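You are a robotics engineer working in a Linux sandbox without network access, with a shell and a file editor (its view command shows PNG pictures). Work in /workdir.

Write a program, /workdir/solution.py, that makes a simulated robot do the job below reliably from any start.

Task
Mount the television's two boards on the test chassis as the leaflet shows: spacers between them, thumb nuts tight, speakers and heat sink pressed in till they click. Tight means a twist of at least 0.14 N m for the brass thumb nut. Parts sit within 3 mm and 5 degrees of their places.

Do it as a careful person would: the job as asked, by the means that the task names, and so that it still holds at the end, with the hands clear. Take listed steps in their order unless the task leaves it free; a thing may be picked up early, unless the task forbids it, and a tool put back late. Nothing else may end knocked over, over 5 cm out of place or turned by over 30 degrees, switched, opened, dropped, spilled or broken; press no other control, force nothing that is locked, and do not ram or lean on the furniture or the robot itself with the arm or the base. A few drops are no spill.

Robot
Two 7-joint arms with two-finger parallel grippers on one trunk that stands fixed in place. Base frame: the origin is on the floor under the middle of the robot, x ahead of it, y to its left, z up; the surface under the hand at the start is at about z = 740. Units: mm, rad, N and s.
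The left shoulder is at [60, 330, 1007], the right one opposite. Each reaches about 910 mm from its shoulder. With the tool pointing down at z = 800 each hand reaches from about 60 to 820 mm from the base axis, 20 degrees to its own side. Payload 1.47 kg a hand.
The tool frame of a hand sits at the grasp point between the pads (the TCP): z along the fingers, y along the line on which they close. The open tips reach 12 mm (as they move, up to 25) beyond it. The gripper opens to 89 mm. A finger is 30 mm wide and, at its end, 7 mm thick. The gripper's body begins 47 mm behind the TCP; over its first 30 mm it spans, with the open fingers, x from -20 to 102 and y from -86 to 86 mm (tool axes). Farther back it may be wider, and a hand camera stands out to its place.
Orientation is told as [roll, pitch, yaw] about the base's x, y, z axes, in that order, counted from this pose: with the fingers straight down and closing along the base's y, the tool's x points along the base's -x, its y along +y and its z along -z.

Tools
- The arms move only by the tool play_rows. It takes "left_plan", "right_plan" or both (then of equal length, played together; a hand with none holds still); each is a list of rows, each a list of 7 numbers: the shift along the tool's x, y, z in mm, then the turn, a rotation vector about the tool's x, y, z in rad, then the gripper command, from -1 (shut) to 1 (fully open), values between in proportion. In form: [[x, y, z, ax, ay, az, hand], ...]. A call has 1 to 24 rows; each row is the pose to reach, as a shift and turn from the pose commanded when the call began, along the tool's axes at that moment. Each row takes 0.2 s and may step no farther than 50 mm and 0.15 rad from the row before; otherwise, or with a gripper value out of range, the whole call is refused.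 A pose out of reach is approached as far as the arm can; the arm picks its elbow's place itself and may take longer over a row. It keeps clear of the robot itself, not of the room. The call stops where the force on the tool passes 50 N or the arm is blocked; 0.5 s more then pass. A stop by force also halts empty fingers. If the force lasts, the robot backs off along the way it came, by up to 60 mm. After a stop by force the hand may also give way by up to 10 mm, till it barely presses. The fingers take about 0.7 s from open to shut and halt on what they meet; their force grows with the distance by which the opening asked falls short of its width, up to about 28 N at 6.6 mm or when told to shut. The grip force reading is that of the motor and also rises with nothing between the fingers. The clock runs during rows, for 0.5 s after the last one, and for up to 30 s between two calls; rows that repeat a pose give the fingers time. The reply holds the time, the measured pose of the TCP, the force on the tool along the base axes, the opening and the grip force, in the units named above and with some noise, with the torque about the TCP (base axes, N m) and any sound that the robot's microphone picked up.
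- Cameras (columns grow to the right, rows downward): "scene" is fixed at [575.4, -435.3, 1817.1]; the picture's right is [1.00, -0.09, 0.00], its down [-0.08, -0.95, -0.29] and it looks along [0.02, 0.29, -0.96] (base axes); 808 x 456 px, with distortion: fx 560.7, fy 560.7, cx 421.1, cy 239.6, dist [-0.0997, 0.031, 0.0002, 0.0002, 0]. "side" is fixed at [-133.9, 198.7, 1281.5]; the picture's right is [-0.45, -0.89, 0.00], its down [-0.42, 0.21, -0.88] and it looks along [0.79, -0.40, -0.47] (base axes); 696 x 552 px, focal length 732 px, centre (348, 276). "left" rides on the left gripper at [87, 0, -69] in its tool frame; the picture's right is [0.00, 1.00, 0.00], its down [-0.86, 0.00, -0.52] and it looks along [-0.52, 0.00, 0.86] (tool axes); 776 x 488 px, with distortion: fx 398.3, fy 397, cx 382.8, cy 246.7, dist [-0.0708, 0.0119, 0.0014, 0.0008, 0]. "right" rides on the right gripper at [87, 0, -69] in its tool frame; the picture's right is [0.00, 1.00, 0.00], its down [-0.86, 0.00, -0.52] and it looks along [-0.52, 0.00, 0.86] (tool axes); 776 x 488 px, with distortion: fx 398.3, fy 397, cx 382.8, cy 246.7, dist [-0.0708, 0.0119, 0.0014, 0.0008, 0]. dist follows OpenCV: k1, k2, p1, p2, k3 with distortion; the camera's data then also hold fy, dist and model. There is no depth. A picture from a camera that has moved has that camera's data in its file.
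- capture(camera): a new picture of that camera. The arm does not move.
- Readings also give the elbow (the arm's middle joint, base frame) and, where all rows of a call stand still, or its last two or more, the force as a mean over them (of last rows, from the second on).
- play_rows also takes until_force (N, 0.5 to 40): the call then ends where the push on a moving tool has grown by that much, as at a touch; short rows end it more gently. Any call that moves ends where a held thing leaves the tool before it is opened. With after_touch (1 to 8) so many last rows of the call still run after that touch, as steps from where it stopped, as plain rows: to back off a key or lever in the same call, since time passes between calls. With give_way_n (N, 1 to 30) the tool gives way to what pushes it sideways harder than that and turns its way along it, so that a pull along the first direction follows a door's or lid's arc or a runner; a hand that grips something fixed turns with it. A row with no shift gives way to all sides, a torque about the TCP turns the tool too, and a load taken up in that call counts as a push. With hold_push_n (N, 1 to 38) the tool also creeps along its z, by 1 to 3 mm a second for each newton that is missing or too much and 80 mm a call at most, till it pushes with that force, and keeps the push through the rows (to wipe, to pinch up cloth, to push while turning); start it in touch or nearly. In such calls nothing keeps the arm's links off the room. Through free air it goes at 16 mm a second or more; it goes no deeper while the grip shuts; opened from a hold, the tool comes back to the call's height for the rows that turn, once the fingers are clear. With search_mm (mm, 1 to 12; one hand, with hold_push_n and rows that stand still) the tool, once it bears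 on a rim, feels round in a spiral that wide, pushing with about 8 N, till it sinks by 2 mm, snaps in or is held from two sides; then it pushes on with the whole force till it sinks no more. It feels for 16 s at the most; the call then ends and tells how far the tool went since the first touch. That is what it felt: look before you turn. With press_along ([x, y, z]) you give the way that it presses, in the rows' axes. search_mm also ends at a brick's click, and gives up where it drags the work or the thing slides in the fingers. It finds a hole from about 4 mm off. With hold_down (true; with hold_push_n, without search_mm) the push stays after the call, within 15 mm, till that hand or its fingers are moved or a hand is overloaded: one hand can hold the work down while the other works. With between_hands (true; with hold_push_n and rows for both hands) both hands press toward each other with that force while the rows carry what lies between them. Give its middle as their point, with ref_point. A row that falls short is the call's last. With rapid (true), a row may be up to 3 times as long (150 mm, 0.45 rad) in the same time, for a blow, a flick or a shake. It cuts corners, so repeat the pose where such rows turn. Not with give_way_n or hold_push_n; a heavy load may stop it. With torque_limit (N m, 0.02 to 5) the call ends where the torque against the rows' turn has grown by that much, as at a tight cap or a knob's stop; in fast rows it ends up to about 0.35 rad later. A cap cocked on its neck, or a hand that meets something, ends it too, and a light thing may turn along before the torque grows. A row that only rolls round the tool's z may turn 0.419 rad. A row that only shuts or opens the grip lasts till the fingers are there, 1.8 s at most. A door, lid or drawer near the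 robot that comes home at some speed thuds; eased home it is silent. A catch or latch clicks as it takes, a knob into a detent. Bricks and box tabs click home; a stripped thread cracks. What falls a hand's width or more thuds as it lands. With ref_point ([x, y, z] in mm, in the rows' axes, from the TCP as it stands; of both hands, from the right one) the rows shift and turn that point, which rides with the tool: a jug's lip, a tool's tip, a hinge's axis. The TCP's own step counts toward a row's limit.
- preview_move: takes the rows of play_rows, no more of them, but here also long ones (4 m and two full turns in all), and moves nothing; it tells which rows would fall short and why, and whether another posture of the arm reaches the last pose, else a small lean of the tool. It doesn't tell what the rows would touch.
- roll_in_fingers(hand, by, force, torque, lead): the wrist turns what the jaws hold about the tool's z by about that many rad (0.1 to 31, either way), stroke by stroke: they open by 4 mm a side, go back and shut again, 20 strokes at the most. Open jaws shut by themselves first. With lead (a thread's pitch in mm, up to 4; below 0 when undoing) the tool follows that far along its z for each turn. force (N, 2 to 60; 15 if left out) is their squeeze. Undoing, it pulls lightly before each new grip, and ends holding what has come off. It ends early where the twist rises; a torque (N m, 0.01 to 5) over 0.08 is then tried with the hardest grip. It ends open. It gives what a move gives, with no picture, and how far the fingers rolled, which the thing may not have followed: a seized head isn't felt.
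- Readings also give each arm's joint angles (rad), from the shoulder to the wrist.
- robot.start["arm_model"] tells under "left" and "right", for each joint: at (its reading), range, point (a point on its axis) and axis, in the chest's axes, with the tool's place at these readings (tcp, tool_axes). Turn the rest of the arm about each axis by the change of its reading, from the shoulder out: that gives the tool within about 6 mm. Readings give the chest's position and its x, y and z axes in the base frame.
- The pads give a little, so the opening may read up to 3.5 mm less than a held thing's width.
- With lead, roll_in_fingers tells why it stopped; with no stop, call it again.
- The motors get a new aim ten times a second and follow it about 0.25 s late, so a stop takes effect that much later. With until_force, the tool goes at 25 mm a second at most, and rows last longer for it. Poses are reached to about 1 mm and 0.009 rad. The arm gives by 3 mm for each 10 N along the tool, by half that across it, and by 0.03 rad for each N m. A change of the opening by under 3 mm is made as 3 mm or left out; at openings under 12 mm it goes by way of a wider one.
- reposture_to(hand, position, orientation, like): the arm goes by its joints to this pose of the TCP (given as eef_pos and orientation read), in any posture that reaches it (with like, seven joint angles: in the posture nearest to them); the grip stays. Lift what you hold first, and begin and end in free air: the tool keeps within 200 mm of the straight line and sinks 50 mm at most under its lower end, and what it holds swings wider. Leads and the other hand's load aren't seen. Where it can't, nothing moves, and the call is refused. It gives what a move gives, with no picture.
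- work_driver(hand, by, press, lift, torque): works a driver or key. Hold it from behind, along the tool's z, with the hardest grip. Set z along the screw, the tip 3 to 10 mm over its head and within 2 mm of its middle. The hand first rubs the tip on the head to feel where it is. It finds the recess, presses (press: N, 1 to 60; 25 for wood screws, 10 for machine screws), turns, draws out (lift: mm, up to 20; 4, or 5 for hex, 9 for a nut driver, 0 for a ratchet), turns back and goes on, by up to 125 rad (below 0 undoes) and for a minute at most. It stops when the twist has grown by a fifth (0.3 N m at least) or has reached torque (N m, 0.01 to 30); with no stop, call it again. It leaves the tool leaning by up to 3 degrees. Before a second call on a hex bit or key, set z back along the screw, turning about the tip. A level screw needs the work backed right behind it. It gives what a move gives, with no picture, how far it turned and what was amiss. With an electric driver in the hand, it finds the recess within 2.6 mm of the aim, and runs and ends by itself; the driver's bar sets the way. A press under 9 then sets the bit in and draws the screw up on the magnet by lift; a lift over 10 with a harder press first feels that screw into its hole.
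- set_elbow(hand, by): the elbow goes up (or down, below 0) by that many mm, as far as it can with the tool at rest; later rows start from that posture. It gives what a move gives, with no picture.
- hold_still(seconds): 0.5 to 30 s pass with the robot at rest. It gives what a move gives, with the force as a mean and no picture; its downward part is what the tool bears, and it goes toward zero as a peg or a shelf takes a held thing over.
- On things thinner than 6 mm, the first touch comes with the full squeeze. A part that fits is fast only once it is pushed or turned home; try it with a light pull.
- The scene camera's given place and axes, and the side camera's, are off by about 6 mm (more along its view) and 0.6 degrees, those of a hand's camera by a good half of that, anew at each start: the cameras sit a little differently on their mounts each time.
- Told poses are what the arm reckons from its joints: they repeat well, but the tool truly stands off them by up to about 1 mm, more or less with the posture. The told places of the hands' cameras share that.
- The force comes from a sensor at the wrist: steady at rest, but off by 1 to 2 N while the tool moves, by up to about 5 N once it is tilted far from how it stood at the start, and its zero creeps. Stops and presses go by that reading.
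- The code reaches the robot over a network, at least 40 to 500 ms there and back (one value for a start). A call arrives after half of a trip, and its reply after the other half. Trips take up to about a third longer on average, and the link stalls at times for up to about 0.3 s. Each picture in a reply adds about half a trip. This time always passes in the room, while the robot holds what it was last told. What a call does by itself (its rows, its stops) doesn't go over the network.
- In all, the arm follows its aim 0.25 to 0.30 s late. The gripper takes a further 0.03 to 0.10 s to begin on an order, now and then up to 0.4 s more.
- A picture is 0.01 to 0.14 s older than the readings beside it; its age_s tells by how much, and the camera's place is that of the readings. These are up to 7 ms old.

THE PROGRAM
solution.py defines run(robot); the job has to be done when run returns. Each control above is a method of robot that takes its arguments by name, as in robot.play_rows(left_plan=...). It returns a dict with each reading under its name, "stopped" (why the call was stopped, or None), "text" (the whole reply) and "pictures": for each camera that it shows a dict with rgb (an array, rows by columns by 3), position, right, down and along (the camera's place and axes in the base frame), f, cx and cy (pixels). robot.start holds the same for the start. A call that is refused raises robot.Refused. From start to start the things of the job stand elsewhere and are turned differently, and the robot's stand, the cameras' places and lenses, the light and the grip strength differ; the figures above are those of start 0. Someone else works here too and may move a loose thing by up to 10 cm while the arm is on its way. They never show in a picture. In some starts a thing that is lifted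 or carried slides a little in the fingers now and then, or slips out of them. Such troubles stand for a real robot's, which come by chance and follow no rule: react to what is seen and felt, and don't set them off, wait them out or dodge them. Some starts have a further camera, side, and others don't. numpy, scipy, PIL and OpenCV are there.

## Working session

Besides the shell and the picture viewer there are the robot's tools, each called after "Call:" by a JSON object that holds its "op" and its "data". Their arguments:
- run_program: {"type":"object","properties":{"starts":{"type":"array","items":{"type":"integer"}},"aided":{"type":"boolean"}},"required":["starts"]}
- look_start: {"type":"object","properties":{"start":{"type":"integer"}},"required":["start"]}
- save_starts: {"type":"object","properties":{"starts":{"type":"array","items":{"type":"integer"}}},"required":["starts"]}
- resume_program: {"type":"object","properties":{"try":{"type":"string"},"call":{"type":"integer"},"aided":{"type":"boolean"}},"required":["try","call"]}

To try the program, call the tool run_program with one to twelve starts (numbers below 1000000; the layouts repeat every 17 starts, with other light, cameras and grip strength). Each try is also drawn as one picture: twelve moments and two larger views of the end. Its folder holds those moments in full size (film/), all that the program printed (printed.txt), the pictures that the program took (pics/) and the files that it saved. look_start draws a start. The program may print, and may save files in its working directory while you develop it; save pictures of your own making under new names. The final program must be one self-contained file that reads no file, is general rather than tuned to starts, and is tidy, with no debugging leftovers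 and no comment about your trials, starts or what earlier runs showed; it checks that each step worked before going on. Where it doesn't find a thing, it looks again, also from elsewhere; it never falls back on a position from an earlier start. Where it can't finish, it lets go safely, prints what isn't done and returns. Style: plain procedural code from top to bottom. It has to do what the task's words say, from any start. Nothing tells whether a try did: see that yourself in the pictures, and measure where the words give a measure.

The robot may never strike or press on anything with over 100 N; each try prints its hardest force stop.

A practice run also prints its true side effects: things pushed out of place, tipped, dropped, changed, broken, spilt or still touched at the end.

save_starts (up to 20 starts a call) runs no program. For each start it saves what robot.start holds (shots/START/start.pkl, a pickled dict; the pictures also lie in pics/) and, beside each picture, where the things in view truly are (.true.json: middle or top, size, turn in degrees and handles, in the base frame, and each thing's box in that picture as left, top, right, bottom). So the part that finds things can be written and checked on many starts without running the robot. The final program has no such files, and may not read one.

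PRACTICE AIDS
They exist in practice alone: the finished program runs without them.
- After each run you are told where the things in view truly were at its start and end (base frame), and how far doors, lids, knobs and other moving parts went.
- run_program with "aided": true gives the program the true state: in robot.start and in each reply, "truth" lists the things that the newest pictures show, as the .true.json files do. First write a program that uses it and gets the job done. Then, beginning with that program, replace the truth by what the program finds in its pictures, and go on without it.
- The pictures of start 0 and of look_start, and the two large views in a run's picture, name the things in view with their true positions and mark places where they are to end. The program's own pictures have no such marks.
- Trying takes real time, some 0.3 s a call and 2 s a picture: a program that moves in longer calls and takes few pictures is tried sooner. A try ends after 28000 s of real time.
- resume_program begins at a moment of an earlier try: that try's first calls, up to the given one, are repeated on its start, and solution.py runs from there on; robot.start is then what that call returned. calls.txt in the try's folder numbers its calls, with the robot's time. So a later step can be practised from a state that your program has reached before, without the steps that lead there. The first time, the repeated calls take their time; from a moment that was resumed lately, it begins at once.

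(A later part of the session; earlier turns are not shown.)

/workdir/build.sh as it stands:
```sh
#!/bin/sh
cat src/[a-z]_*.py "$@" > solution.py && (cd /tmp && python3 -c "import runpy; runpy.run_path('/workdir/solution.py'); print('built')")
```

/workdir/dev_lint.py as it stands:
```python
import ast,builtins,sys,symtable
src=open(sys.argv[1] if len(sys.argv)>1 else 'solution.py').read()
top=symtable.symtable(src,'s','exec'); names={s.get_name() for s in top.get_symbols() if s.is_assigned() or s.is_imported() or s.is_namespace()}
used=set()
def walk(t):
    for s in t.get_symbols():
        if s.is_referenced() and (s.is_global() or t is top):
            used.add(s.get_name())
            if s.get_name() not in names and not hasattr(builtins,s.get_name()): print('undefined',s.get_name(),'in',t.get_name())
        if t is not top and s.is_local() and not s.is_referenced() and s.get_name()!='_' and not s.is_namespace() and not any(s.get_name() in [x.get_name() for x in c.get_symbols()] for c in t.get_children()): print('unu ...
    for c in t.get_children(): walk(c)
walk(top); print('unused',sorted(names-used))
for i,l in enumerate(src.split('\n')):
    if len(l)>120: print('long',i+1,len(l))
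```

```bash
cd /workdir; cat dev_x1.py; echo ------; cat dev_x2.py
```

```text
def shots(rig,name,tag,near):
    v=look_at(rig,[*near[:2],rig['table']+20],150)
    def tr(): return [t for t in (LASTTRUTH[0] or []) if name in t['name']]
    say('DROP',tag,name,fmt(v),[(t['centre'],t['tilt'],t['yaw']) for t in tr()])
    new=[t for t in tr() if min([np.linalg.norm(np.subtract(t['centre'],c)) for c in KNOWN]+[99])>3]
    if not new: say('LOST',tag); return
    t=min(new,key=lambda t:np.linalg.norm(np.subtract(t['centre'][:2],near[:2]))); c=np.array(t['centre'],float)
    a=look_at(rig,c,100,tilt=0.475); b=look_at(rig,c,80,tilt=0.0)
    t=min(tr(),key=lambda t:np.linalg.norm(np.subtract(t['centre'],c)),default=t); KNOWN.append(t['centre'])
    say('SHOT',tag,name,v['n'],a and a['n'],b and b['n'],t)
LASTTRUTH=[None]; KNOWN=[]
def _run(robot):
    cap=robot.capture
    def capture(**k):
        r=cap(**k); LASTTRUTH[0]=r.get('truth'); 
        if isinstance(LASTTRUTH[0],dict): LASTTRUTH[0]=LASTTRUTH[0].get('things')
        return r
    class R:
        def __getattr__(s,n): return capture if n=='capture' else getattr(robot,n)
    rig=make_rig(R()); rng=np.random.default_rng(int(abs(robot.start['pictures']['right']['f']*1000)))
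    survey(rig); mount_speakers(rig); mount_supply_board(rig)
    B=place_of(rig,'parts board'); C=place_of(rig,'chassis')
    look_at(rig,apply(B,[0,-50,10]),150); KNOWN.extend(t['centre'] for t in LASTTRUTH[0])
    for k,(thing,name) in enumerate([(SPACER,'spacer'),(NUT,'nut')]*4+[(HEAT_SINK,'heat')]):
        try:
            take_hold(rig,thing,on_parts_board(rig,-50),B)
            move(rig,raised(rig['aim']['right'],20),step=5)
            if k<2:
                spot=B@frame(-30+60*k,105,8); tilt=1.13
                tool=tool_frame(apply(spot,[0,0,0]),yaw_of(B)+np.pi/2,tilt)
                held=rig['held']['pose']; c=apply(held,[0,0,thing['size'][2]/2])
                tool=tool@frame(*(-c))
                travel(rig,raised(tool,60)); t=feel(rig,raised(tool,5),4,step=2)
                say('TIP',t,tool_pose(rig)[2,3]-tool[2,3],rig['now']['right_joint angles'],rig['now']['right_torque'])
                robot.capture(camera='scene'); near=spot[:3,3]; let_go(rig,thing)
            else:
                where=[B@frame(rng.uniform(-50,50),rng.uniform(30,110)),B@frame(rng.uniform(60,120),rng.uniform(-80,60)),C@frame(rng.uniform(-100,70),rng.uniform(-50,50))][rng.integers(3)]
                near=where[:3,3]; tool=tool_frame([*near[:2],rig['table']+TRAVEL_HEIGHT],bearing(rig,near),rng.uniform(0.1,.7))
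                travel(rig,tool); rig['held']=None; set_fingers(rig,thing['grip']['opening']); command(rig,'hold_still',seconds=1.5)
            shots(rig,name,k,near)
        except Trouble as t: say('TROUBLE',t); rig['held']=None
------

# ---- fault injection: drop parts on purpose
PLAN={'rows':None,'rng':None,'n':{}}
ODDS={'speaker':.45,'supply board':.2,'signal board':.1,'spacer':.3,'thumb nut':.3,'heat sink':.15}
MOST={'speaker':1,'supply board':1,'signal board':1,'spacer':1,'thumb nut':1,'heat sink':1}
_take2,_play2=take_hold,play
def take_hold(rig,wanted,spots,goal,known=False):
    PLAN['rows']=None
    _take2(rig,wanted,spots,goal,known=known)
    if PLAN['rng'] is None: PLAN['rng']=np.random.default_rng(int(np.asarray(rig['robot'].start['pictures']['right']['rgb']).sum())+SEED)
    rng,t=PLAN['rng'],rig['held']['thing']
    if not known and not t['tipped'] and PLAN['n'].get(t['name'],0)<MOST[t['name']] and rng.random()<ODDS[t['name']]:
        PLAN['n'][t['name']]=PLAN['n'].get(t['name'],0)+1
        PLAN['rows']=int(rng.integers(7,20))
def play(rig,poses,hand='right',**o):
    if PLAN['rows'] is not None and rig['held']:
        if len(poses)>PLAN['rows']:
            k=PLAN['rows']; PLAN['rows']=None
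            t=rig['held']['thing']; rig['held']=None
            g=float(np.interp(t['grip']['width']+5,[0,21.5,44.8,88.8],[-1,-.5,0,1]))
            if t['name']=='speaker' and ROLL and rig['bases']['chassis'][0]['parts']:
                _play2(rig,poses[:k+1]); a=overhead(rig,rig['aim'][hand]); rng=PLAN['rng']
                p=frame(*a[:3,3],bearing(rig,a[:3,3])+rng.uniform(-.5,.5))@frame(0,-10,5)@displacement([0,0,0,rng.choice([-1.3,1.3]),0,0])@tool_frame((0,0,0),0,.7)
                rise(rig,a[2,3]); _play2(rig,path_to(rig,p,hand,25)); set_fingers(rig,50); _play2(rig,path_to(rig,a,hand,25))
            else:
                rows=[[*map(float,difference(rig['aim'][hand],p)),-1.0 if i<k else g] for i,p in enumerate(poses[:k+1])][:23]
                rows[-1][-1]=g
                command(rig,'play_rows',right_plan=rows+[rows[-1]]); rig['aim'][hand]=tool_pose(rig); rig['opening'][hand]=t['grip']['width']+5
            say('INJECT',t['name'],fmt(tool_pose(rig))); raise Slip('injected')
        PLAN['rows']-=len(poses)
    return _play2(rig,poses,hand,**o)
def screw_down(rig,thing,base,seat): return True
NUT_FOOT=THREAD_TOP
SEED=1; ROLL=True
```

```bash
cd /workdir; cp -r src src_037; ./build.sh; python3 dev_lint.py | grep -v "unused local"; awk 'length>120' solution.py | wc -l; wc -l solution.py; grep -n "print\|open(" solution.py; python3 -m pyflakes solution.py 2>&1 | head
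```

```text
built
unused ['BLUER', 'REDDER', '_', 'clip_corners', 'run']
0
1250 solution.py
1242:            print(f"Stopped, since {trouble}. Not done: " + "; ".join(words for words, _ in steps[number:]))
1244:        print("Done:", words)
1250:        print(f"The hand isn't parked, since {trouble}")
python3.13: No module named pyflakes
```

```bash
cd /workdir; grep -n "BLUER\|REDDER\|clip_corners" solution.py | cut -c1-140
```

```text
20:REDDER, BLUER, GREENER = (1, 0, 0), (0, 0, 1), (-1, 1, 0)
59:def clip_corners(x, way):
100:CLIPS = [clip_corners(x, way) for x, _ in SEATS for way in (1, -1)]
107:RING_EDGES = [outline(oval(x, y, 14), 2, 2, BLUER) for x, y in STUDS]
147:                  [outline(fin, 16, 16, REDDER, 7) for fin in FINS] + [outline(box(0, 0, 28, 28), 0, 16, ANY, 2)],
```

Call:
{"op": "run_program", "data": {"starts": [111,112,113,115,116,117,118,119,120,121,122,131]}}

```text
start 111: the program ran to its end; ended at 1713 s after 551 calls; force stops 0; side effects: none; picture: runs/037_start111/film.png
truly, at the start (base frame, mm): steel test chassis middle [676.0, 12.0, 771.0], turned -44.0 degrees; orange television supply board middle [811.0, -344.0, 771.0], turned -32.0 degrees; green television signal board middle [889.0, -221.0, 770.0], turned -32.0 degrees; white nylon spacer middle [404.0, 147.0, 761.0], turned -43.0 degrees; white nylon spacer middle [471.0, 85.0, 761.0], turned -43.0 degrees; white nylon spacer middle [370.0, 110.0, 761.0], turned -43.0 degrees; white nylon spacer middle [424.0, 34.0, 761.0], turned -122.0 degrees; brass thumb nut middle [403.0, 79.0, 754.0], turned -43.0 degrees; brass thumb nut middle [327.0, 89.0, 754.0], turned 83.0 degrees; brass thumb nut middle [368.0, 40.0, 754.0], turned -43.0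 degrees; brass thumb nut middle [401.0, 9.0, 754.0], turned -43.0 degrees; finned heat sink middle [437.0, 116.0, 756.0], turned -43.0 degrees; black oblong speaker middle [467.0, 200.0, 759.0], turned -43.0 degrees; black oblong speaker middle [519.0, 152.0, 759.0], turned -43.0 degrees; pegged parts board middle [437.0, 116.0, 748.0], turned -43.0 degrees; light switch rocker middle [766.0, 342.0, 1193.0], turned to 7.0 degrees (shut -7.0, open 7.0)
truly, at the end (base frame, mm): steel test chassis middle [673.0, 9.0, 771.0], turned -45.0 degrees; orange television supply board middle [673.0, 9.0, 768.0], turned -45.0 degrees; green television signal board middle [674.0, 10.0, 795.0], turned -45.0 degrees; white nylon spacer middle [747.0, 1.0, 772.0], turned -68.0 degrees; white nylon spacer middle [655.0, 94.0, 772.0], turned -129.0 degrees; white nylon spacer middle [589.0, 27.0, 772.0], turned -47.0 degrees; white nylon spacer middle [690.0, -74.0, 772.0], turned -114.0 degrees; brass thumb nut middle [589.0, 27.0, 793.0], turned -95.0 degrees; brass thumb nut middle [747.0, 1.0, 793.0], turned 27.0 degrees; brass thumb nut middle [656.0, 93.0, 793.0], turned -50.0 degrees; brass thumb nut middle [691.0, -75.0, 793.0], turned 116.0 degrees; finned heat sink middle [697.0, 27.0, 797.0], turned -45.0 degrees; black oblong speaker middle [587.0, 96.0, 760.0], turned -45.0 degrees; black oblong speaker middle [759.0, -77.0, 760.0], turned -46.0 degrees; door middle [258.0, 752.0, 999.0], turned to 0.0 degrees (shut 0.0, open 100.0)
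truly, parts that move: light switch rocker turns from -7 (shut) to 7 (open) degrees: 7 at the start, 7 to 7 on the way, 7 at the end; door turns from 0 (shut) to 100 (open) degrees: 0 at the start, 0 to 0 on the way, 0 at the end
Done: find the chassis
Done: press the speakers into their clips
Done: set the supply board on the studs
Done: put the spacers on the studs
Done: set the signal board on the spacers
Done: tighten the thumb nuts
Done: press the heat sink onto its chip
Done: slide the chassis back to its place

start 112: the program ran to its end; ended at 1740 s after 525 calls; force stops 0; side effects: none; picture: runs/037_start112/film.png
truly, at the start (base frame, mm): steel test chassis middle [701.0, -37.0, 771.0], turned -44.0 degrees; orange television supply board middle [811.0, -367.0, 771.0], turned -49.0 degrees; green television signal board middle [921.0, -271.0, 770.0], turned -49.0 degrees; white nylon spacer middle [449.0, 125.0, 761.0], turned -45.0 degrees; white nylon spacer middle [514.0, 60.0, 761.0], turned -45.0 degrees; white nylon spacer middle [427.0, 87.0, 761.0], turned 89.0 degrees; white nylon spacer middle [478.0, 25.0, 761.0], turned -45.0 degrees; brass thumb nut middle [446.0, 57.0, 754.0], turned -45.0 degrees; brass thumb nut middle [397.0, 58.0, 754.0], turned 115.0 degrees; brass thumb nut middle [408.0, 20.0, 754.0], turned -45.0 degrees; brass thumb nut middle [441.0, -13.0, 754.0], turned -45.0 degrees; finned heat sink middle [481.0, 93.0, 756.0], turned -45.0 degrees; black oblong speaker middle [514.0, 176.0, 759.0], turned -45.0 degrees; black oblong speaker middle [564.0, 126.0, 759.0], turned -45.0 degrees; pegged parts board middle [481.0, 93.0, 748.0], turned -45.0 degrees; red t-shirt middle [673.0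, 304.0, 772.0], its own corners (two of the hem, then the upper outer ends) [[614.0, 357.0, 741.0], [671.0, 312.0, 741.0], [639.0, 200.0, 741.0], [689.0, 397.0, 741.0]], the middle of its top edge [717.0, 229.0, 745.0], 20% lying open
truly, at the end (base frame, mm): steel test chassis middle [698.0, -41.0, 771.0], turned -45.0 degrees; orange television supply board middle [697.0, -41.0, 768.0], turned -45.0 degrees; green television signal board middle [699.0, -41.0, 795.0], turned -45.0 degrees; white nylon spacer middle [614.0, -23.0, 772.0], turned -43.0 degrees; white nylon spacer middle [680.0, 42.0, 772.0], turned -126.0 degrees; white nylon spacer middle [716.0, -125.0, 772.0], turned -1.0 degrees; white nylon spacer middle [773.0, -49.0, 772.0], turned -58.0 degrees; brass thumb nut middle [614.0, -24.0, 793.0], turned -96.0 degrees; brass thumb nut middle [680.0, 43.0, 793.0], turned 38.0 degrees; brass thumb nut middle [772.0, -49.0, 793.0], turned -65.0 degrees; brass thumb nut middle [716.0, -125.0, 793.0], turned -98.0 degrees; finned heat sink middle [721.0, -24.0, 797.0], turned -44.0 degrees; black oblong speaker middle [611.0, 45.0, 760.0], turned -45.0 degrees; black oblong speaker middle [784.0, -127.0, 760.0], turned -44.0 degrees; door middle [293.0, 716.0, 999.0], turned to 0.0 degrees (shut 0.0, open 100.0)
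truly, parts that move: door turns from 0 (shut) to 100 (open) degrees: 0 at the start, 0 to 0 on the way, 0 at the end
Done: find the chassis
Done: press the speakers into their clips
Done: set the supply board on the studs
Done: put the spacers on the studs
Done: set the signal board on the spacers
Done: tighten the thumb nuts
Done: press the heat sink onto its chip
Done: slide the chassis back to its place

start 113: the program ran to its end; ended at 1679 s after 537 calls; force stops 0; side effects: none; picture: runs/037_start113/film.png
truly, at the start (base frame, mm): steel test chassis middle [689.0, -4.0, 771.0], turned -44.0 degrees; orange television supply board middle [826.0, -320.0, 771.0], turned -42.0 degrees; green television signal board middle [924.0, -212.0, 770.0], turned -42.0 degrees; white nylon spacer middle [450.0, 192.0, 761.0], turned -43.0 degrees; white nylon spacer middle [520.0, 107.0, 761.0], turned -12.0 degrees; white nylon spacer middle [426.0, 165.0, 761.0], turned -62.0 degrees; white nylon spacer middle [483.0, 92.0, 761.0], turned -43.0 degrees; brass thumb nut middle [449.0, 124.0, 754.0], turned -43.0 degrees; brass thumb nut middle [380.0, 117.0, 754.0], turned -43.0 degrees; brass thumb nut middle [413.0, 85.0, 754.0], turned -43.0 degrees; brass thumb nut middle [463.0, 56.0, 754.0], turned 5.0 degrees; finned heat sink middle [484.0, 160.0, 756.0], turned -43.0 degrees; black oblong speaker middle [514.0, 244.0, 759.0], turned -43.0 degrees; black oblong speaker middle [565.0, 196.0, 759.0], turned -43.0 degrees; pegged parts board middle [484.0, 160.0, 748.0], turned -43.0 degrees; red t-shirt middle [673.0, 375.0, 772.0], its own corners (two of the hem, then the upper outer ends) [[614.0, 428.0, 741.0], [671.0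, 383.0, 741.0], [639.0, 271.0, 741.0], [689.0, 468.0, 741.0]], the middle of its top edge [717.0, 300.0, 745.0], 20% lying open
truly, at the end (base frame, mm): steel test chassis middle [687.0, -9.0, 771.0], turned -45.0 degrees; orange television supply board middle [686.0, -9.0, 768.0], turned -45.0 degrees; green television signal board middle [687.0, -8.0, 795.0], turned -45.0 degrees; white nylon spacer middle [604.0, 9.0, 772.0], turned -46.0 degrees; white nylon spacer middle [704.0, -93.0, 772.0], turned -73.0 degrees; white nylon spacer middle [670.0, 76.0, 772.0], turned -89.0 degrees; white nylon spacer middle [762.0, -17.0, 772.0], turned -63.0 degrees; brass thumb nut middle [603.0, 9.0, 793.0], turned -96.0 degrees; brass thumb nut middle [761.0, -17.0, 793.0], turned -95.0 degrees; brass thumb nut middle [670.0, 75.0, 793.0], turned -74.0 degrees; brass thumb nut middle [705.0, -93.0, 793.0], turned -61.0 degrees; finned heat sink middle [710.0, 9.0, 797.0], turned -46.0 degrees; black oblong speaker middle [601.0, 77.0, 760.0], turned -45.0 degrees; black oblong speaker middle [773.0, -96.0, 760.0], turned -45.0 degrees; door middle [293.0, 787.0, 999.0], turned to 0.0 degrees (shut 0.0, open 100.0)
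truly, parts that move: door turns from 0 (shut) to 100 (open) degrees: 0 at the start, 0 to 0 on the way, 0 at the end
Done: find the chassis
Done: press the speakers into their clips
Done: set the supply board on the studs
Done: put the spacers on the studs
Done: set the signal board on the spacers
Done: tighten the thumb nuts
Done: press the heat sink onto its chip
Done: slide the chassis back to its place

start 115: the program ran to its end; ended at 1775 s after 527 calls; force stops 0; side effects: none; picture: runs/037_start115/film.png
truly, at the start (base frame, mm): steel test chassis middle [691.0, 21.0, 771.0], turned -40.0 degrees; orange television supply board middle [825.0, -303.0, 771.0], turned -39.0 degrees; green television signal board middle [916.0, -189.0, 770.0], turned -39.0 degrees; white nylon spacer middle [452.0, 199.0, 761.0], turned -45.0 degrees; white nylon spacer middle [536.0, 132.0, 761.0], turned 67.0 degrees; white nylon spacer middle [416.0, 163.0, 761.0], turned -45.0 degrees; white nylon spacer middle [482.0, 98.0, 761.0], turned -45.0 degrees; brass thumb nut middle [449.0, 131.0, 754.0], turned -45.0 degrees; brass thumb nut middle [379.0, 126.0, 754.0], turned -45.0 degrees; brass thumb nut middle [412.0, 93.0, 754.0], turned -45.0 degrees; brass thumb nut middle [455.0, 47.0, 754.0], turned -67.0 degrees; finned heat sink middle [484.0, 166.0, 756.0], turned -45.0 degrees; black oblong speaker middle [518.0, 249.0, 759.0], turned -45.0 degrees; black oblong speaker middle [567.0, 199.0, 759.0], turned -45.0 degrees; pegged parts board middle [484.0, 166.0, 748.0], turned -45.0 degrees; red t-shirt middle [673.0, 375.0, 772.0], its own corners (two of the hem, then the upper outer ends) [[614.0, 428.0, 741.0], [671.0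, 383.0, 741.0], [639.0, 271.0, 741.0], [689.0, 468.0, 741.0]], the middle of its top edge [717.0, 300.0, 745.0], 20% lying open
truly, at the end (base frame, mm): steel test chassis middle [689.0, 17.0, 771.0], turned -41.0 degrees; orange television supply board middle [688.0, 17.0, 768.0], turned -41.0 degrees; green television signal board middle [690.0, 17.0, 795.0], turned -41.0 degrees; white nylon spacer middle [604.0, 29.0, 772.0], turned -112.0 degrees; white nylon spacer middle [712.0, -65.0, 772.0], turned 54.0 degrees; white nylon spacer middle [666.0, 101.0, 772.0], turned -45.0 degrees; white nylon spacer middle [763.0, 15.0, 772.0], turned -65.0 degrees; brass thumb nut middle [604.0, 29.0, 793.0], turned -92.0 degrees; brass thumb nut middle [764.0, 15.0, 793.0], turned -91.0 degrees; brass thumb nut middle [665.0, 100.0, 793.0], turned -69.0 degrees; brass thumb nut middle [712.0, -65.0, 793.0], turned -107.0 degrees; finned heat sink middle [711.0, 36.0, 797.0], turned -41.0 degrees; black oblong speaker middle [597.0, 97.0, 760.0], turned -41.0 degrees; black oblong speaker middle [781.0, -63.0, 760.0], turned -41.0 degrees; door middle [293.0, 787.0, 999.0], turned to 0.0 degrees (shut 0.0, open 100.0)
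truly, parts that move: door turns from 0 (shut) to 100 (open) degrees: 0 at the start, 0 to 0 on the way, 0 at the end
Done: find the chassis
Done: press the speakers into their clips
Done: set the supply board on the studs
Done: put the spacers on the studs
Done: set the signal board on the spacers
Done: tighten the thumb nuts
Done: press the heat sink onto its chip
Done: slide the chassis back to its place

start 116: the program ran to its end; ended at 1617 s after 530 calls; force stops 0; side effects: none; picture: runs/037_start116/film.png
truly, at the start (base frame, mm): steel test chassis middle [713.0, -34.0, 771.0], turned -47.0 degrees; orange television supply board middle [833.0, -350.0, 771.0], turned -43.0 degrees; green television signal board middle [933.0, -244.0, 770.0], turned -43.0 degrees; white nylon spacer middle [441.0, 108.0, 761.0], turned -48.0 degrees; white nylon spacer middle [502.0, 39.0, 761.0], turned -48.0 degrees; white nylon spacer middle [404.0, 74.0, 761.0], turned -48.0 degrees; white nylon spacer middle [465.0, 6.0, 761.0], turned -48.0 degrees; brass thumb nut middle [434.0, 40.0, 754.0], turned -48.0 degrees; brass thumb nut middle [364.0, 39.0, 754.0], turned -48.0 degrees; brass thumb nut middle [395.0, 5.0, 754.0], turned -48.0 degrees; brass thumb nut middle [432.0, -21.0, 754.0], turned 5.0 degrees; finned heat sink middle [472.0, 74.0, 756.0], turned -48.0 degrees; black oblong speaker middle [509.0, 154.0, 759.0], turned -48.0 degrees; black oblong speaker middle [556.0, 102.0, 759.0], turned -48.0 degrees; pegged parts board middle [472.0, 74.0, 748.0], turned -48.0 degrees; red t-shirt middle [673.0, 304.0, 772.0], its own corners (two of the hem, then the upper outer ends) [[614.0, 357.0, 741.0], [671.0, 312.0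, 741.0], [639.0, 200.0, 741.0], [689.0, 397.0, 741.0]], the middle of its top edge [717.0, 229.0, 745.0], 20% lying open
truly, at the end (base frame, mm): steel test chassis middle [711.0, -38.0, 771.0], turned -48.0 degrees; orange television supply board middle [711.0, -38.0, 768.0], turned -48.0 degrees; green television signal board middle [711.0, -38.0, 795.0], turned -48.0 degrees; white nylon spacer middle [698.0, 47.0, 772.0], turned -50.0 degrees; white nylon spacer middle [785.0, -49.0, 772.0], turned -132.0 degrees; white nylon spacer middle [628.0, -16.0, 772.0], turned -73.0 degrees; white nylon spacer middle [725.0, -122.0, 772.0], turned -65.0 degrees; brass thumb nut middle [628.0, -16.0, 793.0], turned -97.0 degrees; brass thumb nut middle [725.0, -123.0, 793.0], turned -101.0 degrees; brass thumb nut middle [698.0, 47.0, 793.0], turned -143.0 degrees; brass thumb nut middle [785.0, -50.0, 793.0], turned -54.0 degrees; finned heat sink middle [734.0, -23.0, 797.0], turned -47.0 degrees; black oblong speaker middle [630.0, 52.0, 760.0], turned -48.0 degrees; black oblong speaker middle [793.0, -129.0, 760.0], turned -48.0 degrees; door middle [293.0, 716.0, 999.0], turned to 0.0 degrees (shut 0.0, open 100.0)
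truly, parts that move: door turns from 0 (shut) to 100 (open) degrees: 0 at the start, 0 to 0 on the way, 0 at the end
Done: find the chassis
Done: press the speakers into their clips
Done: set the supply board on the studs
Done: put the spacers on the studs
Done: set the signal board on the spacers
Done: tighten the thumb nuts
Done: press the heat sink onto its chip
Done: slide the chassis back to its place

start 117: the program ran to its end; ended at 1636 s after 537 calls; force stops 0; side effects: none; picture: runs/037_start117/film.png
truly, at the start (base frame, mm): steel test chassis middle [691.0, -149.0, 771.0], turned -47.0 degrees; orange television supply board middle [843.0, -429.0, 771.0], turned -42.0 degrees; green television signal board middle [940.0, -320.0, 770.0], turned -42.0 degrees; white nylon spacer middle [456.0, 52.0, 761.0], turned -48.0 degrees; white nylon spacer middle [508.0, -25.0, 761.0], turned -82.0 degrees; white nylon spacer middle [419.0, 19.0, 761.0], turned -48.0 degrees; white nylon spacer middle [480.0, -50.0, 761.0], turned -48.0 degrees; brass thumb nut middle [449.0, -15.0, 754.0], turned -48.0 degrees; brass thumb nut middle [379.0, -16.0, 754.0], turned -48.0 degrees; brass thumb nut middle [410.0, -50.0, 754.0], turned -48.0 degrees; brass thumb nut middle [443.0, -105.0, 754.0], turned -79.0 degrees; finned heat sink middle [487.0, 18.0, 756.0], turned -48.0 degrees; black oblong speaker middle [525.0, 99.0, 759.0], turned -48.0 degrees; black oblong speaker middle [571.0, 46.0, 759.0], turned -48.0 degrees; pegged parts board middle [487.0, 18.0, 748.0], turned -48.0 degrees; red t-shirt middle [673.0, 234.0, 772.0], its own corners (two of the hem, then the upper outer ends) [[614.0, 286.0, 741.0], [671.0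, 241.0, 741.0], [639.0, 129.0, 741.0], [689.0, 327.0, 741.0]], the middle of its top edge [717.0, 158.0, 745.0], 20% lying open
truly, at the end (base frame, mm): steel test chassis middle [688.0, -152.0, 771.0], turned -48.0 degrees; orange television supply board middle [687.0, -152.0, 768.0], turned -48.0 degrees; green television signal board middle [687.0, -152.0, 795.0], turned -48.0 degrees; white nylon spacer middle [675.0, -67.0, 772.0], turned -136.0 degrees; white nylon spacer middle [701.0, -237.0, 772.0], turned -138.0 degrees; white nylon spacer middle [605.0, -129.0, 772.0], turned -68.0 degrees; white nylon spacer middle [762.0, -164.0, 772.0], turned 33.0 degrees; brass thumb nut middle [605.0, -130.0, 793.0], turned -10.0 degrees; brass thumb nut middle [675.0, -67.0, 793.0], turned -73.0 degrees; brass thumb nut middle [762.0, -164.0, 793.0], turned -100.0 degrees; brass thumb nut middle [701.0, -237.0, 793.0], turned -113.0 degrees; finned heat sink middle [711.0, -136.0, 797.0], turned -48.0 degrees; black oblong speaker middle [607.0, -61.0, 760.0], turned -48.0 degrees; black oblong speaker middle [770.0, -243.0, 760.0], turned -48.0 degrees; door middle [293.0, 646.0, 999.0], turned to 0.0 degrees (shut 0.0, open 100.0)
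truly, parts that move: door turns from 0 (shut) to 100 (open) degrees: 0 at the start, 0 to 0 on the way, 0 at the end
Done: find the chassis
Done: press the speakers into their clips
Done: set the supply board on the studs
Done: put the spacers on the studs
Done: set the signal board on the spacers
Done: tighten the thumb nuts
Done: press the heat sink onto its chip
Done: slide the chassis back to its place

start 118: the program ran to its end; ended at 1634 s after 529 calls; force stops 0; side effects: none; picture: runs/037_start118/film.png
truly, at the start (base frame, mm): steel test chassis middle [712.0, -120.0, 771.0], turned -48.0 degrees; orange television supply board middle [835.0, -414.0, 771.0], turned -42.0 degrees; green television signal board middle [932.0, -305.0, 770.0], turned -42.0 degrees; white nylon spacer middle [452.0, 53.0, 761.0], turned -46.0 degrees; white nylon spacer middle [527.0, -24.0, 761.0], turned -140.0 degrees; white nylon spacer middle [405.0, 10.0, 761.0], turned 146.0 degrees; white nylon spacer middle [480.0, -48.0, 761.0], turned -46.0 degrees; brass thumb nut middle [448.0, -15.0, 754.0], turned -46.0 degrees; brass thumb nut middle [378.0, -18.0, 754.0], turned -46.0 degrees; brass thumb nut middle [428.0, -45.0, 754.0], turned 59.0 degrees; brass thumb nut middle [441.0, -84.0, 754.0], turned -46.0 degrees; finned heat sink middle [484.0, 20.0, 756.0], turned -46.0 degrees; black oblong speaker middle [519.0, 102.0, 759.0], turned -46.0 degrees; black oblong speaker middle [564.0, 39.0, 759.0], turned 78.0 degrees; pegged parts board middle [484.0, 20.0, 748.0], turned -46.0 degrees; red t-shirt middle [673.0, 234.0, 772.0], its own corners (two of the hem, then the upper outer ends) [[614.0, 286.0, 741.0], [671.0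, 241.0, 741.0], [639.0, 129.0, 741.0], [689.0, 327.0, 741.0]], the middle of its top edge [717.0, 158.0, 745.0], 20% lying open
truly, at the end (base frame, mm): steel test chassis middle [710.0, -125.0, 771.0], turned -48.0 degrees; orange television supply board middle [710.0, -126.0, 768.0], turned -48.0 degrees; green television signal board middle [710.0, -125.0, 795.0], turned -48.0 degrees; white nylon spacer middle [627.0, -103.0, 772.0], turned -134.0 degrees; white nylon spacer middle [723.0, -211.0, 772.0], turned -149.0 degrees; white nylon spacer middle [784.0, -137.0, 772.0], turned 121.0 degrees; white nylon spacer middle [697.0, -40.0, 772.0], turned -55.0 degrees; brass thumb nut middle [627.0, -103.0, 793.0], turned -101.0 degrees; brass thumb nut middle [783.0, -137.0, 793.0], turned -97.0 degrees; brass thumb nut middle [697.0, -40.0, 793.0], turned -9.0 degrees; brass thumb nut middle [723.0, -210.0, 793.0], turned -85.0 degrees; finned heat sink middle [734.0, -109.0, 797.0], turned -48.0 degrees; black oblong speaker middle [628.0, -34.0, 760.0], turned -48.0 degrees; black oblong speaker middle [791.0, -216.0, 760.0], turned 131.0 degrees; door middle [293.0, 646.0, 999.0], turned to 0.0 degrees (shut 0.0, open 100.0)
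truly, parts that move: door turns from 0 (shut) to 100 (open) degrees: 0 at the start, 0 to 0 on the way, 0 at the end
Done: find the chassis
Done: press the speakers into their clips
Done: set the supply board on the studs
Done: put the spacers on the studs
Done: set the signal board on the spacers
Done: tighten the thumb nuts
Done: press the heat sink onto its chip
Done: slide the chassis back to its place

start 119: the program ran to its end; ended at 1639 s after 536 calls; force stops 0; side effects: none; picture: runs/037_start119/film.png
truly, at the start (base frame, mm): steel test chassis middle [687.0, -141.0, 771.0], turned -45.0 degrees; orange television supply board middle [815.0, -406.0, 771.0], turned -50.0 degrees; green television signal board middle [928.0, -312.0, 770.0], turned -50.0 degrees; white nylon spacer middle [445.0, 47.0, 761.0], turned -49.0 degrees; white nylon spacer middle [506.0, -23.0, 761.0], turned -49.0 degrees; white nylon spacer middle [403.0, 28.0, 761.0], turned -83.0 degrees; white nylon spacer middle [493.0, -58.0, 761.0], turned 129.0 degrees; brass thumb nut middle [438.0, -21.0, 754.0], turned -49.0 degrees; brass thumb nut middle [368.0, -21.0, 754.0], turned -49.0 degrees; brass thumb nut middle [398.0, -56.0, 754.0], turned -49.0 degrees; brass thumb nut middle [428.0, -90.0, 754.0], turned -49.0 degrees; finned heat sink middle [476.0, 12.0, 756.0], turned -49.0 degrees; black oblong speaker middle [515.0, 92.0, 759.0], turned -49.0 degrees; black oblong speaker middle [560.0, 39.0, 759.0], turned -49.0 degrees; pegged parts board middle [476.0, 12.0, 748.0], turned -49.0 degrees; red t-shirt middle [673.0, 234.0, 772.0], its own corners (two of the hem, then the upper outer ends) [[614.0, 286.0, 741.0], [671.0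, 241.0, 741.0], [639.0, 129.0, 741.0], [689.0, 327.0, 741.0]], the middle of its top edge [717.0, 158.0, 745.0], 20% lying open
truly, at the end (base frame, mm): steel test chassis middle [684.0, -145.0, 771.0], turned -46.0 degrees; orange television supply board middle [683.0, -145.0, 768.0], turned -46.0 degrees; green television signal board middle [683.0, -145.0, 795.0], turned -46.0 degrees; white nylon spacer middle [600.0, -126.0, 772.0], turned -43.0 degrees; white nylon spacer middle [668.0, -61.0, 772.0], turned -58.0 degrees; white nylon spacer middle [701.0, -229.0, 772.0], turned -104.0 degrees; white nylon spacer middle [759.0, -154.0, 772.0], turned 115.0 degrees; brass thumb nut middle [600.0, -126.0, 793.0], turned -96.0 degrees; brass thumb nut middle [667.0, -61.0, 793.0], turned -73.0 degrees; brass thumb nut middle [758.0, -154.0, 793.0], turned -64.0 degrees; brass thumb nut middle [701.0, -229.0, 793.0], turned -86.0 degrees; finned heat sink middle [706.0, -128.0, 797.0], turned -45.0 degrees; black oblong speaker middle [599.0, -58.0, 760.0], turned -45.0 degrees; black oblong speaker middle [769.0, -232.0, 760.0], turned -45.0 degrees; door middle [293.0, 646.0, 999.0], turned to 0.0 degrees (shut 0.0, open 100.0)
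truly, parts that move: door turns from 0 (shut) to 100 (open) degrees: 0 at the start, 0 to 0 on the way, 0 at the end
Done: find the chassis
Done: press the speakers into their clips
Done: set the supply board on the studs
Done: put the spacers on the studs
Done: set the signal board on the spacers
Done: tighten the thumb nuts
Done: press the heat sink onto its chip
Done: slide the chassis back to its place

start 120: the program ran to its end; ended at 1669 s after 520 calls; force stops 0; side effects: none; picture: runs/037_start120/film.png
truly, at the start (base frame, mm): steel test chassis middle [676.0, 6.0, 771.0], turned -39.0 degrees; orange television supply board middle [794.0, -325.0, 771.0], turned -43.0 degrees; green television signal board middle [893.0, -218.0, 770.0], turned -43.0 degrees; white nylon spacer middle [402.0, 146.0, 761.0], turned -47.0 degrees; white nylon spacer middle [463.0, 90.0, 761.0], turned 153.0 degrees; white nylon spacer middle [365.0, 112.0, 761.0], turned -47.0 degrees; white nylon spacer middle [427.0, 44.0, 761.0], turned -47.0 degrees; brass thumb nut middle [396.0, 78.0, 754.0], turned -47.0 degrees; brass thumb nut middle [326.0, 76.0, 754.0], turned -47.0 degrees; brass thumb nut middle [357.0, 42.0, 754.0], turned -47.0 degrees; brass thumb nut middle [389.0, 8.0, 754.0], turned -47.0 degrees; finned heat sink middle [433.0, 112.0, 756.0], turned -47.0 degrees; black oblong speaker middle [469.0, 194.0, 759.0], turned -47.0 degrees; black oblong speaker middle [517.0, 142.0, 759.0], turned -47.0 degrees; red t-shirt middle [638.0, 340.0, 772.0], its own corners (two of the hem, then the upper outer ends) [[579.0, 392.0, 741.0], [636.0, 347.0, 741.0], [603.0, 235.0, 741.0], [654.0, 433.0, 741.0]], the middle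 of its top edge [681.0, 265.0, 745.0], 20% lying open; pegged parts board middle [433.0, 112.0, 748.0], turned -47.0 degrees
truly, at the end (base frame, mm): steel test chassis middle [673.0, 3.0, 771.0], turned -40.0 degrees; orange television supply board middle [672.0, 3.0, 768.0], turned -40.0 degrees; green television signal board middle [674.0, 3.0, 795.0], turned -40.0 degrees; white nylon spacer middle [588.0, 13.0, 772.0], turned -113.0 degrees; white nylon spacer middle [699.0, -79.0, 772.0], turned 71.0 degrees; white nylon spacer middle [648.0, 86.0, 772.0], turned -47.0 degrees; white nylon spacer middle [748.0, 2.0, 772.0], turned -60.0 degrees; brass thumb nut middle [588.0, 13.0, 793.0], turned -93.0 degrees; brass thumb nut middle [748.0, 2.0, 793.0], turned -88.0 degrees; brass thumb nut middle [648.0, 85.0, 793.0], turned -72.0 degrees; brass thumb nut middle [698.0, -79.0, 793.0], turned -92.0 degrees; finned heat sink middle [695.0, 22.0, 797.0], turned -39.0 degrees; black oblong speaker middle [580.0, 81.0, 760.0], turned -40.0 degrees; black oblong speaker middle [767.0, -75.0, 760.0], turned -40.0 degrees; door middle [258.0, 752.0, 999.0], turned to 0.0 degrees (shut 0.0, open 100.0)
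truly, parts that move: door turns from 0 (shut) to 100 (open) degrees: 0 at the start, 0 to 0 on the way, 0 at the end
Done: find the chassis
Done: press the speakers into their clips
Done: set the supply board on the studs
Done: put the spacers on the studs
Done: set the signal board on the spacers
Done: tighten the thumb nuts
Done: press the heat sink onto its chip
Done: slide the chassis back to its place

start 121: the program ran to its end; ended at 1696 s after 529 calls; force stops 0; side effects: none; picture: runs/037_start121/film.png
truly, at the start (base frame, mm): steel test chassis middle [695.0, -2.0, 771.0], turned -47.0 degrees; orange television supply board middle [790.0, -306.0, 771.0], turned -51.0 degrees; green television signal board middle [903.0, -213.0, 770.0], turned -51.0 degrees; white nylon spacer middle [406.0, 152.0, 761.0], turned -48.0 degrees; white nylon spacer middle [468.0, 84.0, 761.0], turned -48.0 degrees; white nylon spacer middle [369.0, 118.0, 761.0], turned -48.0 degrees; white nylon spacer middle [448.0, 43.0, 761.0], turned -10.0 degrees; brass thumb nut middle [400.0, 84.0, 754.0], turned -48.0 degrees; brass thumb nut middle [330.0, 82.0, 754.0], turned -48.0 degrees; brass thumb nut middle [361.0, 48.0, 754.0], turned -48.0 degrees; brass thumb nut middle [392.0, 14.0, 754.0], turned -48.0 degrees; finned heat sink middle [437.0, 118.0, 756.0], turned -48.0 degrees; black oblong speaker middle [474.0, 199.0, 759.0], turned -48.0 degrees; black oblong speaker middle [521.0, 147.0, 759.0], turned -48.0 degrees; red t-shirt middle [638.0, 340.0, 772.0], its own corners (two of the hem, then the upper outer ends) [[579.0, 392.0, 741.0], [636.0, 347.0, 741.0], [603.0, 235.0, 741.0], [654.0, 433.0, 741.0]], the middle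 of its top edge [681.0, 265.0, 745.0], 20% lying open; pegged parts board middle [437.0, 118.0, 748.0], turned -48.0 degrees
truly, at the end (base frame, mm): steel test chassis middle [691.0, -6.0, 771.0], turned -47.0 degrees; orange television supply board middle [691.0, -6.0, 768.0], turned -47.0 degrees; green television signal board middle [692.0, -5.0, 795.0], turned -47.0 degrees; white nylon spacer middle [677.0, 78.0, 772.0], turned -121.0 degrees; white nylon spacer middle [766.0, -17.0, 772.0], turned -136.0 degrees; white nylon spacer middle [609.0, 16.0, 772.0], turned -56.0 degrees; white nylon spacer middle [706.0, -90.0, 772.0], turned -28.0 degrees; brass thumb nut middle [608.0, 15.0, 793.0], turned -99.0 degrees; brass thumb nut middle [765.0, -17.0, 793.0], turned -94.0 degrees; brass thumb nut middle [677.0, 79.0, 793.0], turned -80.0 degrees; brass thumb nut middle [706.0, -91.0, 793.0], turned -97.0 degrees; finned heat sink middle [715.0, 11.0, 797.0], turned -47.0 degrees; black oblong speaker middle [609.0, 84.0, 760.0], turned -47.0 degrees; black oblong speaker middle [774.0, -96.0, 760.0], turned -47.0 degrees; door middle [258.0, 752.0, 999.0], turned to 0.0 degrees (shut 0.0, open 100.0)
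truly, parts that move: door turns from 0 (shut) to 100 (open) degrees: 0 at the start, 0 to 0 on the way, 0 at the end
Done: find the chassis
Done: press the speakers into their clips
Done: set the supply board on the studs
Done: put the spacers on the studs
Done: set the signal board on the spacers
Done: tighten the thumb nuts
Done: press the heat sink onto its chip
Done: slide the chassis back to its place

start 122: the program ran to its end; ended at 1669 s after 525 calls; force stops 0; side effects: none; picture: runs/037_start122/film.png
truly, at the start (base frame, mm): steel test chassis middle [658.0, 35.0, 771.0], turned -48.0 degrees; orange television supply board middle [794.0, -289.0, 771.0], turned -44.0 degrees; green television signal board middle [894.0, -183.0, 770.0], turned -44.0 degrees; white nylon spacer middle [412.0, 220.0, 761.0], turned -42.0 degrees; white nylon spacer middle [489.0, 162.0, 761.0], turned 106.0 degrees; white nylon spacer middle [396.0, 190.0, 761.0], turned 80.0 degrees; white nylon spacer middle [447.0, 121.0, 761.0], turned -42.0 degrees; brass thumb nut middle [420.0, 147.0, 754.0], turned 57.0 degrees; brass thumb nut middle [343.0, 144.0, 754.0], turned -42.0 degrees; brass thumb nut middle [377.0, 113.0, 754.0], turned -42.0 degrees; brass thumb nut middle [411.0, 82.0, 754.0], turned -42.0 degrees; finned heat sink middle [446.0, 189.0, 756.0], turned -42.0 degrees; black oblong speaker middle [475.0, 274.0, 759.0], turned -42.0 degrees; black oblong speaker middle [528.0, 217.0, 759.0], turned 17.0 degrees; pegged parts board middle [446.0, 189.0, 748.0], turned -42.0 degrees; red t-shirt middle [638.0, 410.0, 772.0], its own corners (two of the hem, then the upper outer ends) [[579.0, 463.0, 741.0], [636.0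, 418.0, 741.0], [603.0, 306.0, 741.0], [654.0, 503.0, 741.0]], the middle of its top edge [681.0, 335.0, 745.0], 20% lying open
truly, at the end (base frame, mm): steel test chassis middle [657.0, 31.0, 771.0], turned -48.0 degrees; orange television supply board middle [657.0, 31.0, 768.0], turned -48.0 degrees; green television signal board middle [656.0, 31.0, 795.0], turned -49.0 degrees; white nylon spacer middle [644.0, 117.0, 772.0], turned -119.0 degrees; white nylon spacer middle [731.0, 20.0, 772.0], turned 82.0 degrees; white nylon spacer middle [574.0, 54.0, 772.0], turned 48.0 degrees; white nylon spacer middle [670.0, -53.0, 772.0], turned -135.0 degrees; brass thumb nut middle [574.0, 54.0, 793.0], turned 27.0 degrees; brass thumb nut middle [669.0, -54.0, 793.0], turned -99.0 degrees; brass thumb nut middle [644.0, 116.0, 793.0], turned -80.0 degrees; brass thumb nut middle [730.0, 19.0, 793.0], turned -97.0 degrees; finned heat sink middle [680.0, 47.0, 797.0], turned -49.0 degrees; black oblong speaker middle [575.0, 122.0, 760.0], turned -48.0 degrees; black oblong speaker middle [738.0, -60.0, 760.0], turned -48.0 degrees; door middle [258.0, 823.0, 999.0], turned to 0.0 degrees (shut 0.0, open 100.0); pegged parts board middle [446.0, 189.0, 748.0], turned -42.0 degrees
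truly, parts that move: door turns from 0 (shut) to 100 (open) degrees: 0 at the start, 0 to 0 on the way, 0 at the end
Done: find the chassis
Done: press the speakers into their clips
Done: set the supply board on the studs
Done: put the spacers on the studs
Done: set the signal board on the spacers
Done: tighten the thumb nuts
Done: press the heat sink onto its chip
Done: slide the chassis back to its place

start 131: the program ran to its end; ended at 1532 s after 477 calls; force stops 0; side effects: none; picture: runs/037_start131/film.png
truly, at the start (base frame, mm): steel test chassis middle [482.0, -163.0, 771.0], turned -90.0 degrees; orange television supply board middle [362.0, -495.0, 771.0], turned -91.0 degrees; green television signal board middle [508.0, -497.0, 770.0], turned -91.0 degrees; white nylon spacer middle [460.0, 123.0, 761.0], turned -91.0 degrees; white nylon spacer middle [458.0, 31.0, 761.0], turned -91.0 degrees; white nylon spacer middle [410.0, 124.0, 761.0], turned -91.0 degrees; white nylon spacer middle [408.0, 32.0, 761.0], turned -91.0 degrees; brass thumb nut middle [409.0, 78.0, 754.0], turned -91.0 degrees; brass thumb nut middle [357.0, 125.0, 754.0], turned -91.0 degrees; brass thumb nut middle [356.0, 79.0, 754.0], turned -91.0 degrees; brass thumb nut middle [374.0, 15.0, 754.0], turned -70.0 degrees; finned heat sink middle [459.0, 77.0, 756.0], turned -91.0 degrees; black oblong speaker middle [542.0, 110.0, 759.0], turned -91.0 degrees; black oblong speaker middle [540.0, 40.0, 759.0], turned -91.0 degrees; television leaflet middle [737.0, -287.0, 873.0], turned -87.0 degrees; pegged parts board middle [459.0, 77.0, 748.0], turned -91.0 degrees
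truly, at the end (base frame, mm): steel test chassis middle [479.0, -164.0, 771.0], turned -89.0 degrees; orange television supply board middle [479.0, -165.0, 768.0], turned -89.0 degrees; green television signal board middle [480.0, -165.0, 795.0], turned -89.0 degrees; white nylon spacer middle [431.0, -92.0, 772.0], turned -156.0 degrees; white nylon spacer middle [525.0, -92.0, 772.0], turned -172.0 degrees; white nylon spacer middle [527.0, -221.0, 772.0], turned -158.0 degrees; white nylon spacer middle [433.0, -237.0, 772.0], turned -131.0 degrees; brass thumb nut middle [431.0, -93.0, 793.0], turned 149.0 degrees; brass thumb nut middle [525.0, -92.0, 793.0], turned 176.0 degrees; brass thumb nut middle [527.0, -222.0, 793.0], turned 170.0 degrees; brass thumb nut middle [433.0, -237.0, 793.0], turned -164.0 degrees; finned heat sink middle [508.0, -169.0, 797.0], turned -90.0 degrees; black oblong speaker middle [477.0, -42.0, 760.0], turned -89.0 degrees; black oblong speaker middle [480.0, -286.0, 760.0], turned -89.0 degrees; ribbed board rest middle [435.0, -496.0, 750.0], turned -91.0 degrees
Done: find the chassis
Done: press the speakers into their clips
Done: set the supply board on the studs
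Done: put the spacers on the studs
Done: set the signal board on the spacers
Done: tighten the thumb nuts
Done: press the heat sink onto its chip
Done: slide the chassis back to its place
```

```bash
cd /workdir; ls runs/037_start111; head -5 runs/037_start111/calls.txt | cut -c1-250; grep -n "roll_in" runs/037_start111/calls.txt | head -8 | cut -c1-300; for d in runs/037_*; do echo $d $(ls $d/pics/*.png | wc -l) pics, rolls $(grep -c roll_in $d/calls.txt), reposture $(grep -c reposture $d/calls.txt), left-tool $(grep -ci "left the tool" $d/calls.txt); done
```

```text
calls.txt
film
film.png
pics
printed.txt
solution.py
1 2.7 s play_rows
2 7.9 s play_rows
3 8.0 s capture
4 13.7 s play_rows
5 16.1 s play_rows
257:257 592.5 s roll_in_fingers
262:262 621.0 s roll_in_fingers
267:267 649.4 s roll_in_fingers
272:272 677.5 s roll_in_fingers
277:277 706.3 s roll_in_fingers
282:282 734.5 s roll_in_fingers
287:287 756.3 s roll_in_fingers
313:313 827.8 s roll_in_fingers
runs/037_start111 88 pics, rolls 28, reposture 2, left-tool 0
runs/037_start112 79 pics, rolls 28, reposture 0, left-tool 0
runs/037_start113 83 pics, rolls 28, reposture 0, left-tool 0
runs/037_start115 81 pics, rolls 28, reposture 0, left-tool 0
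runs/037_start116 79 pics, rolls 28, reposture 0, left-tool 0
runs/037_start117 83 pics, rolls 28, reposture 0, left-tool 0
runs/037_start118 81 pics, rolls 28, reposture 0, left-tool 0
runs/037_start119 82 pics, rolls 28, reposture 0, left-tool 0
runs/037_start120 80 pics, rolls 28, reposture 0, left-tool 0
runs/037_start121 79 pics, rolls 28, reposture 0, left-tool 0
runs/037_start122 79 pics, rolls 28, reposture 0, left-tool 0
runs/037_start131 72 pics, rolls 28, reposture 0, left-tool 0
```

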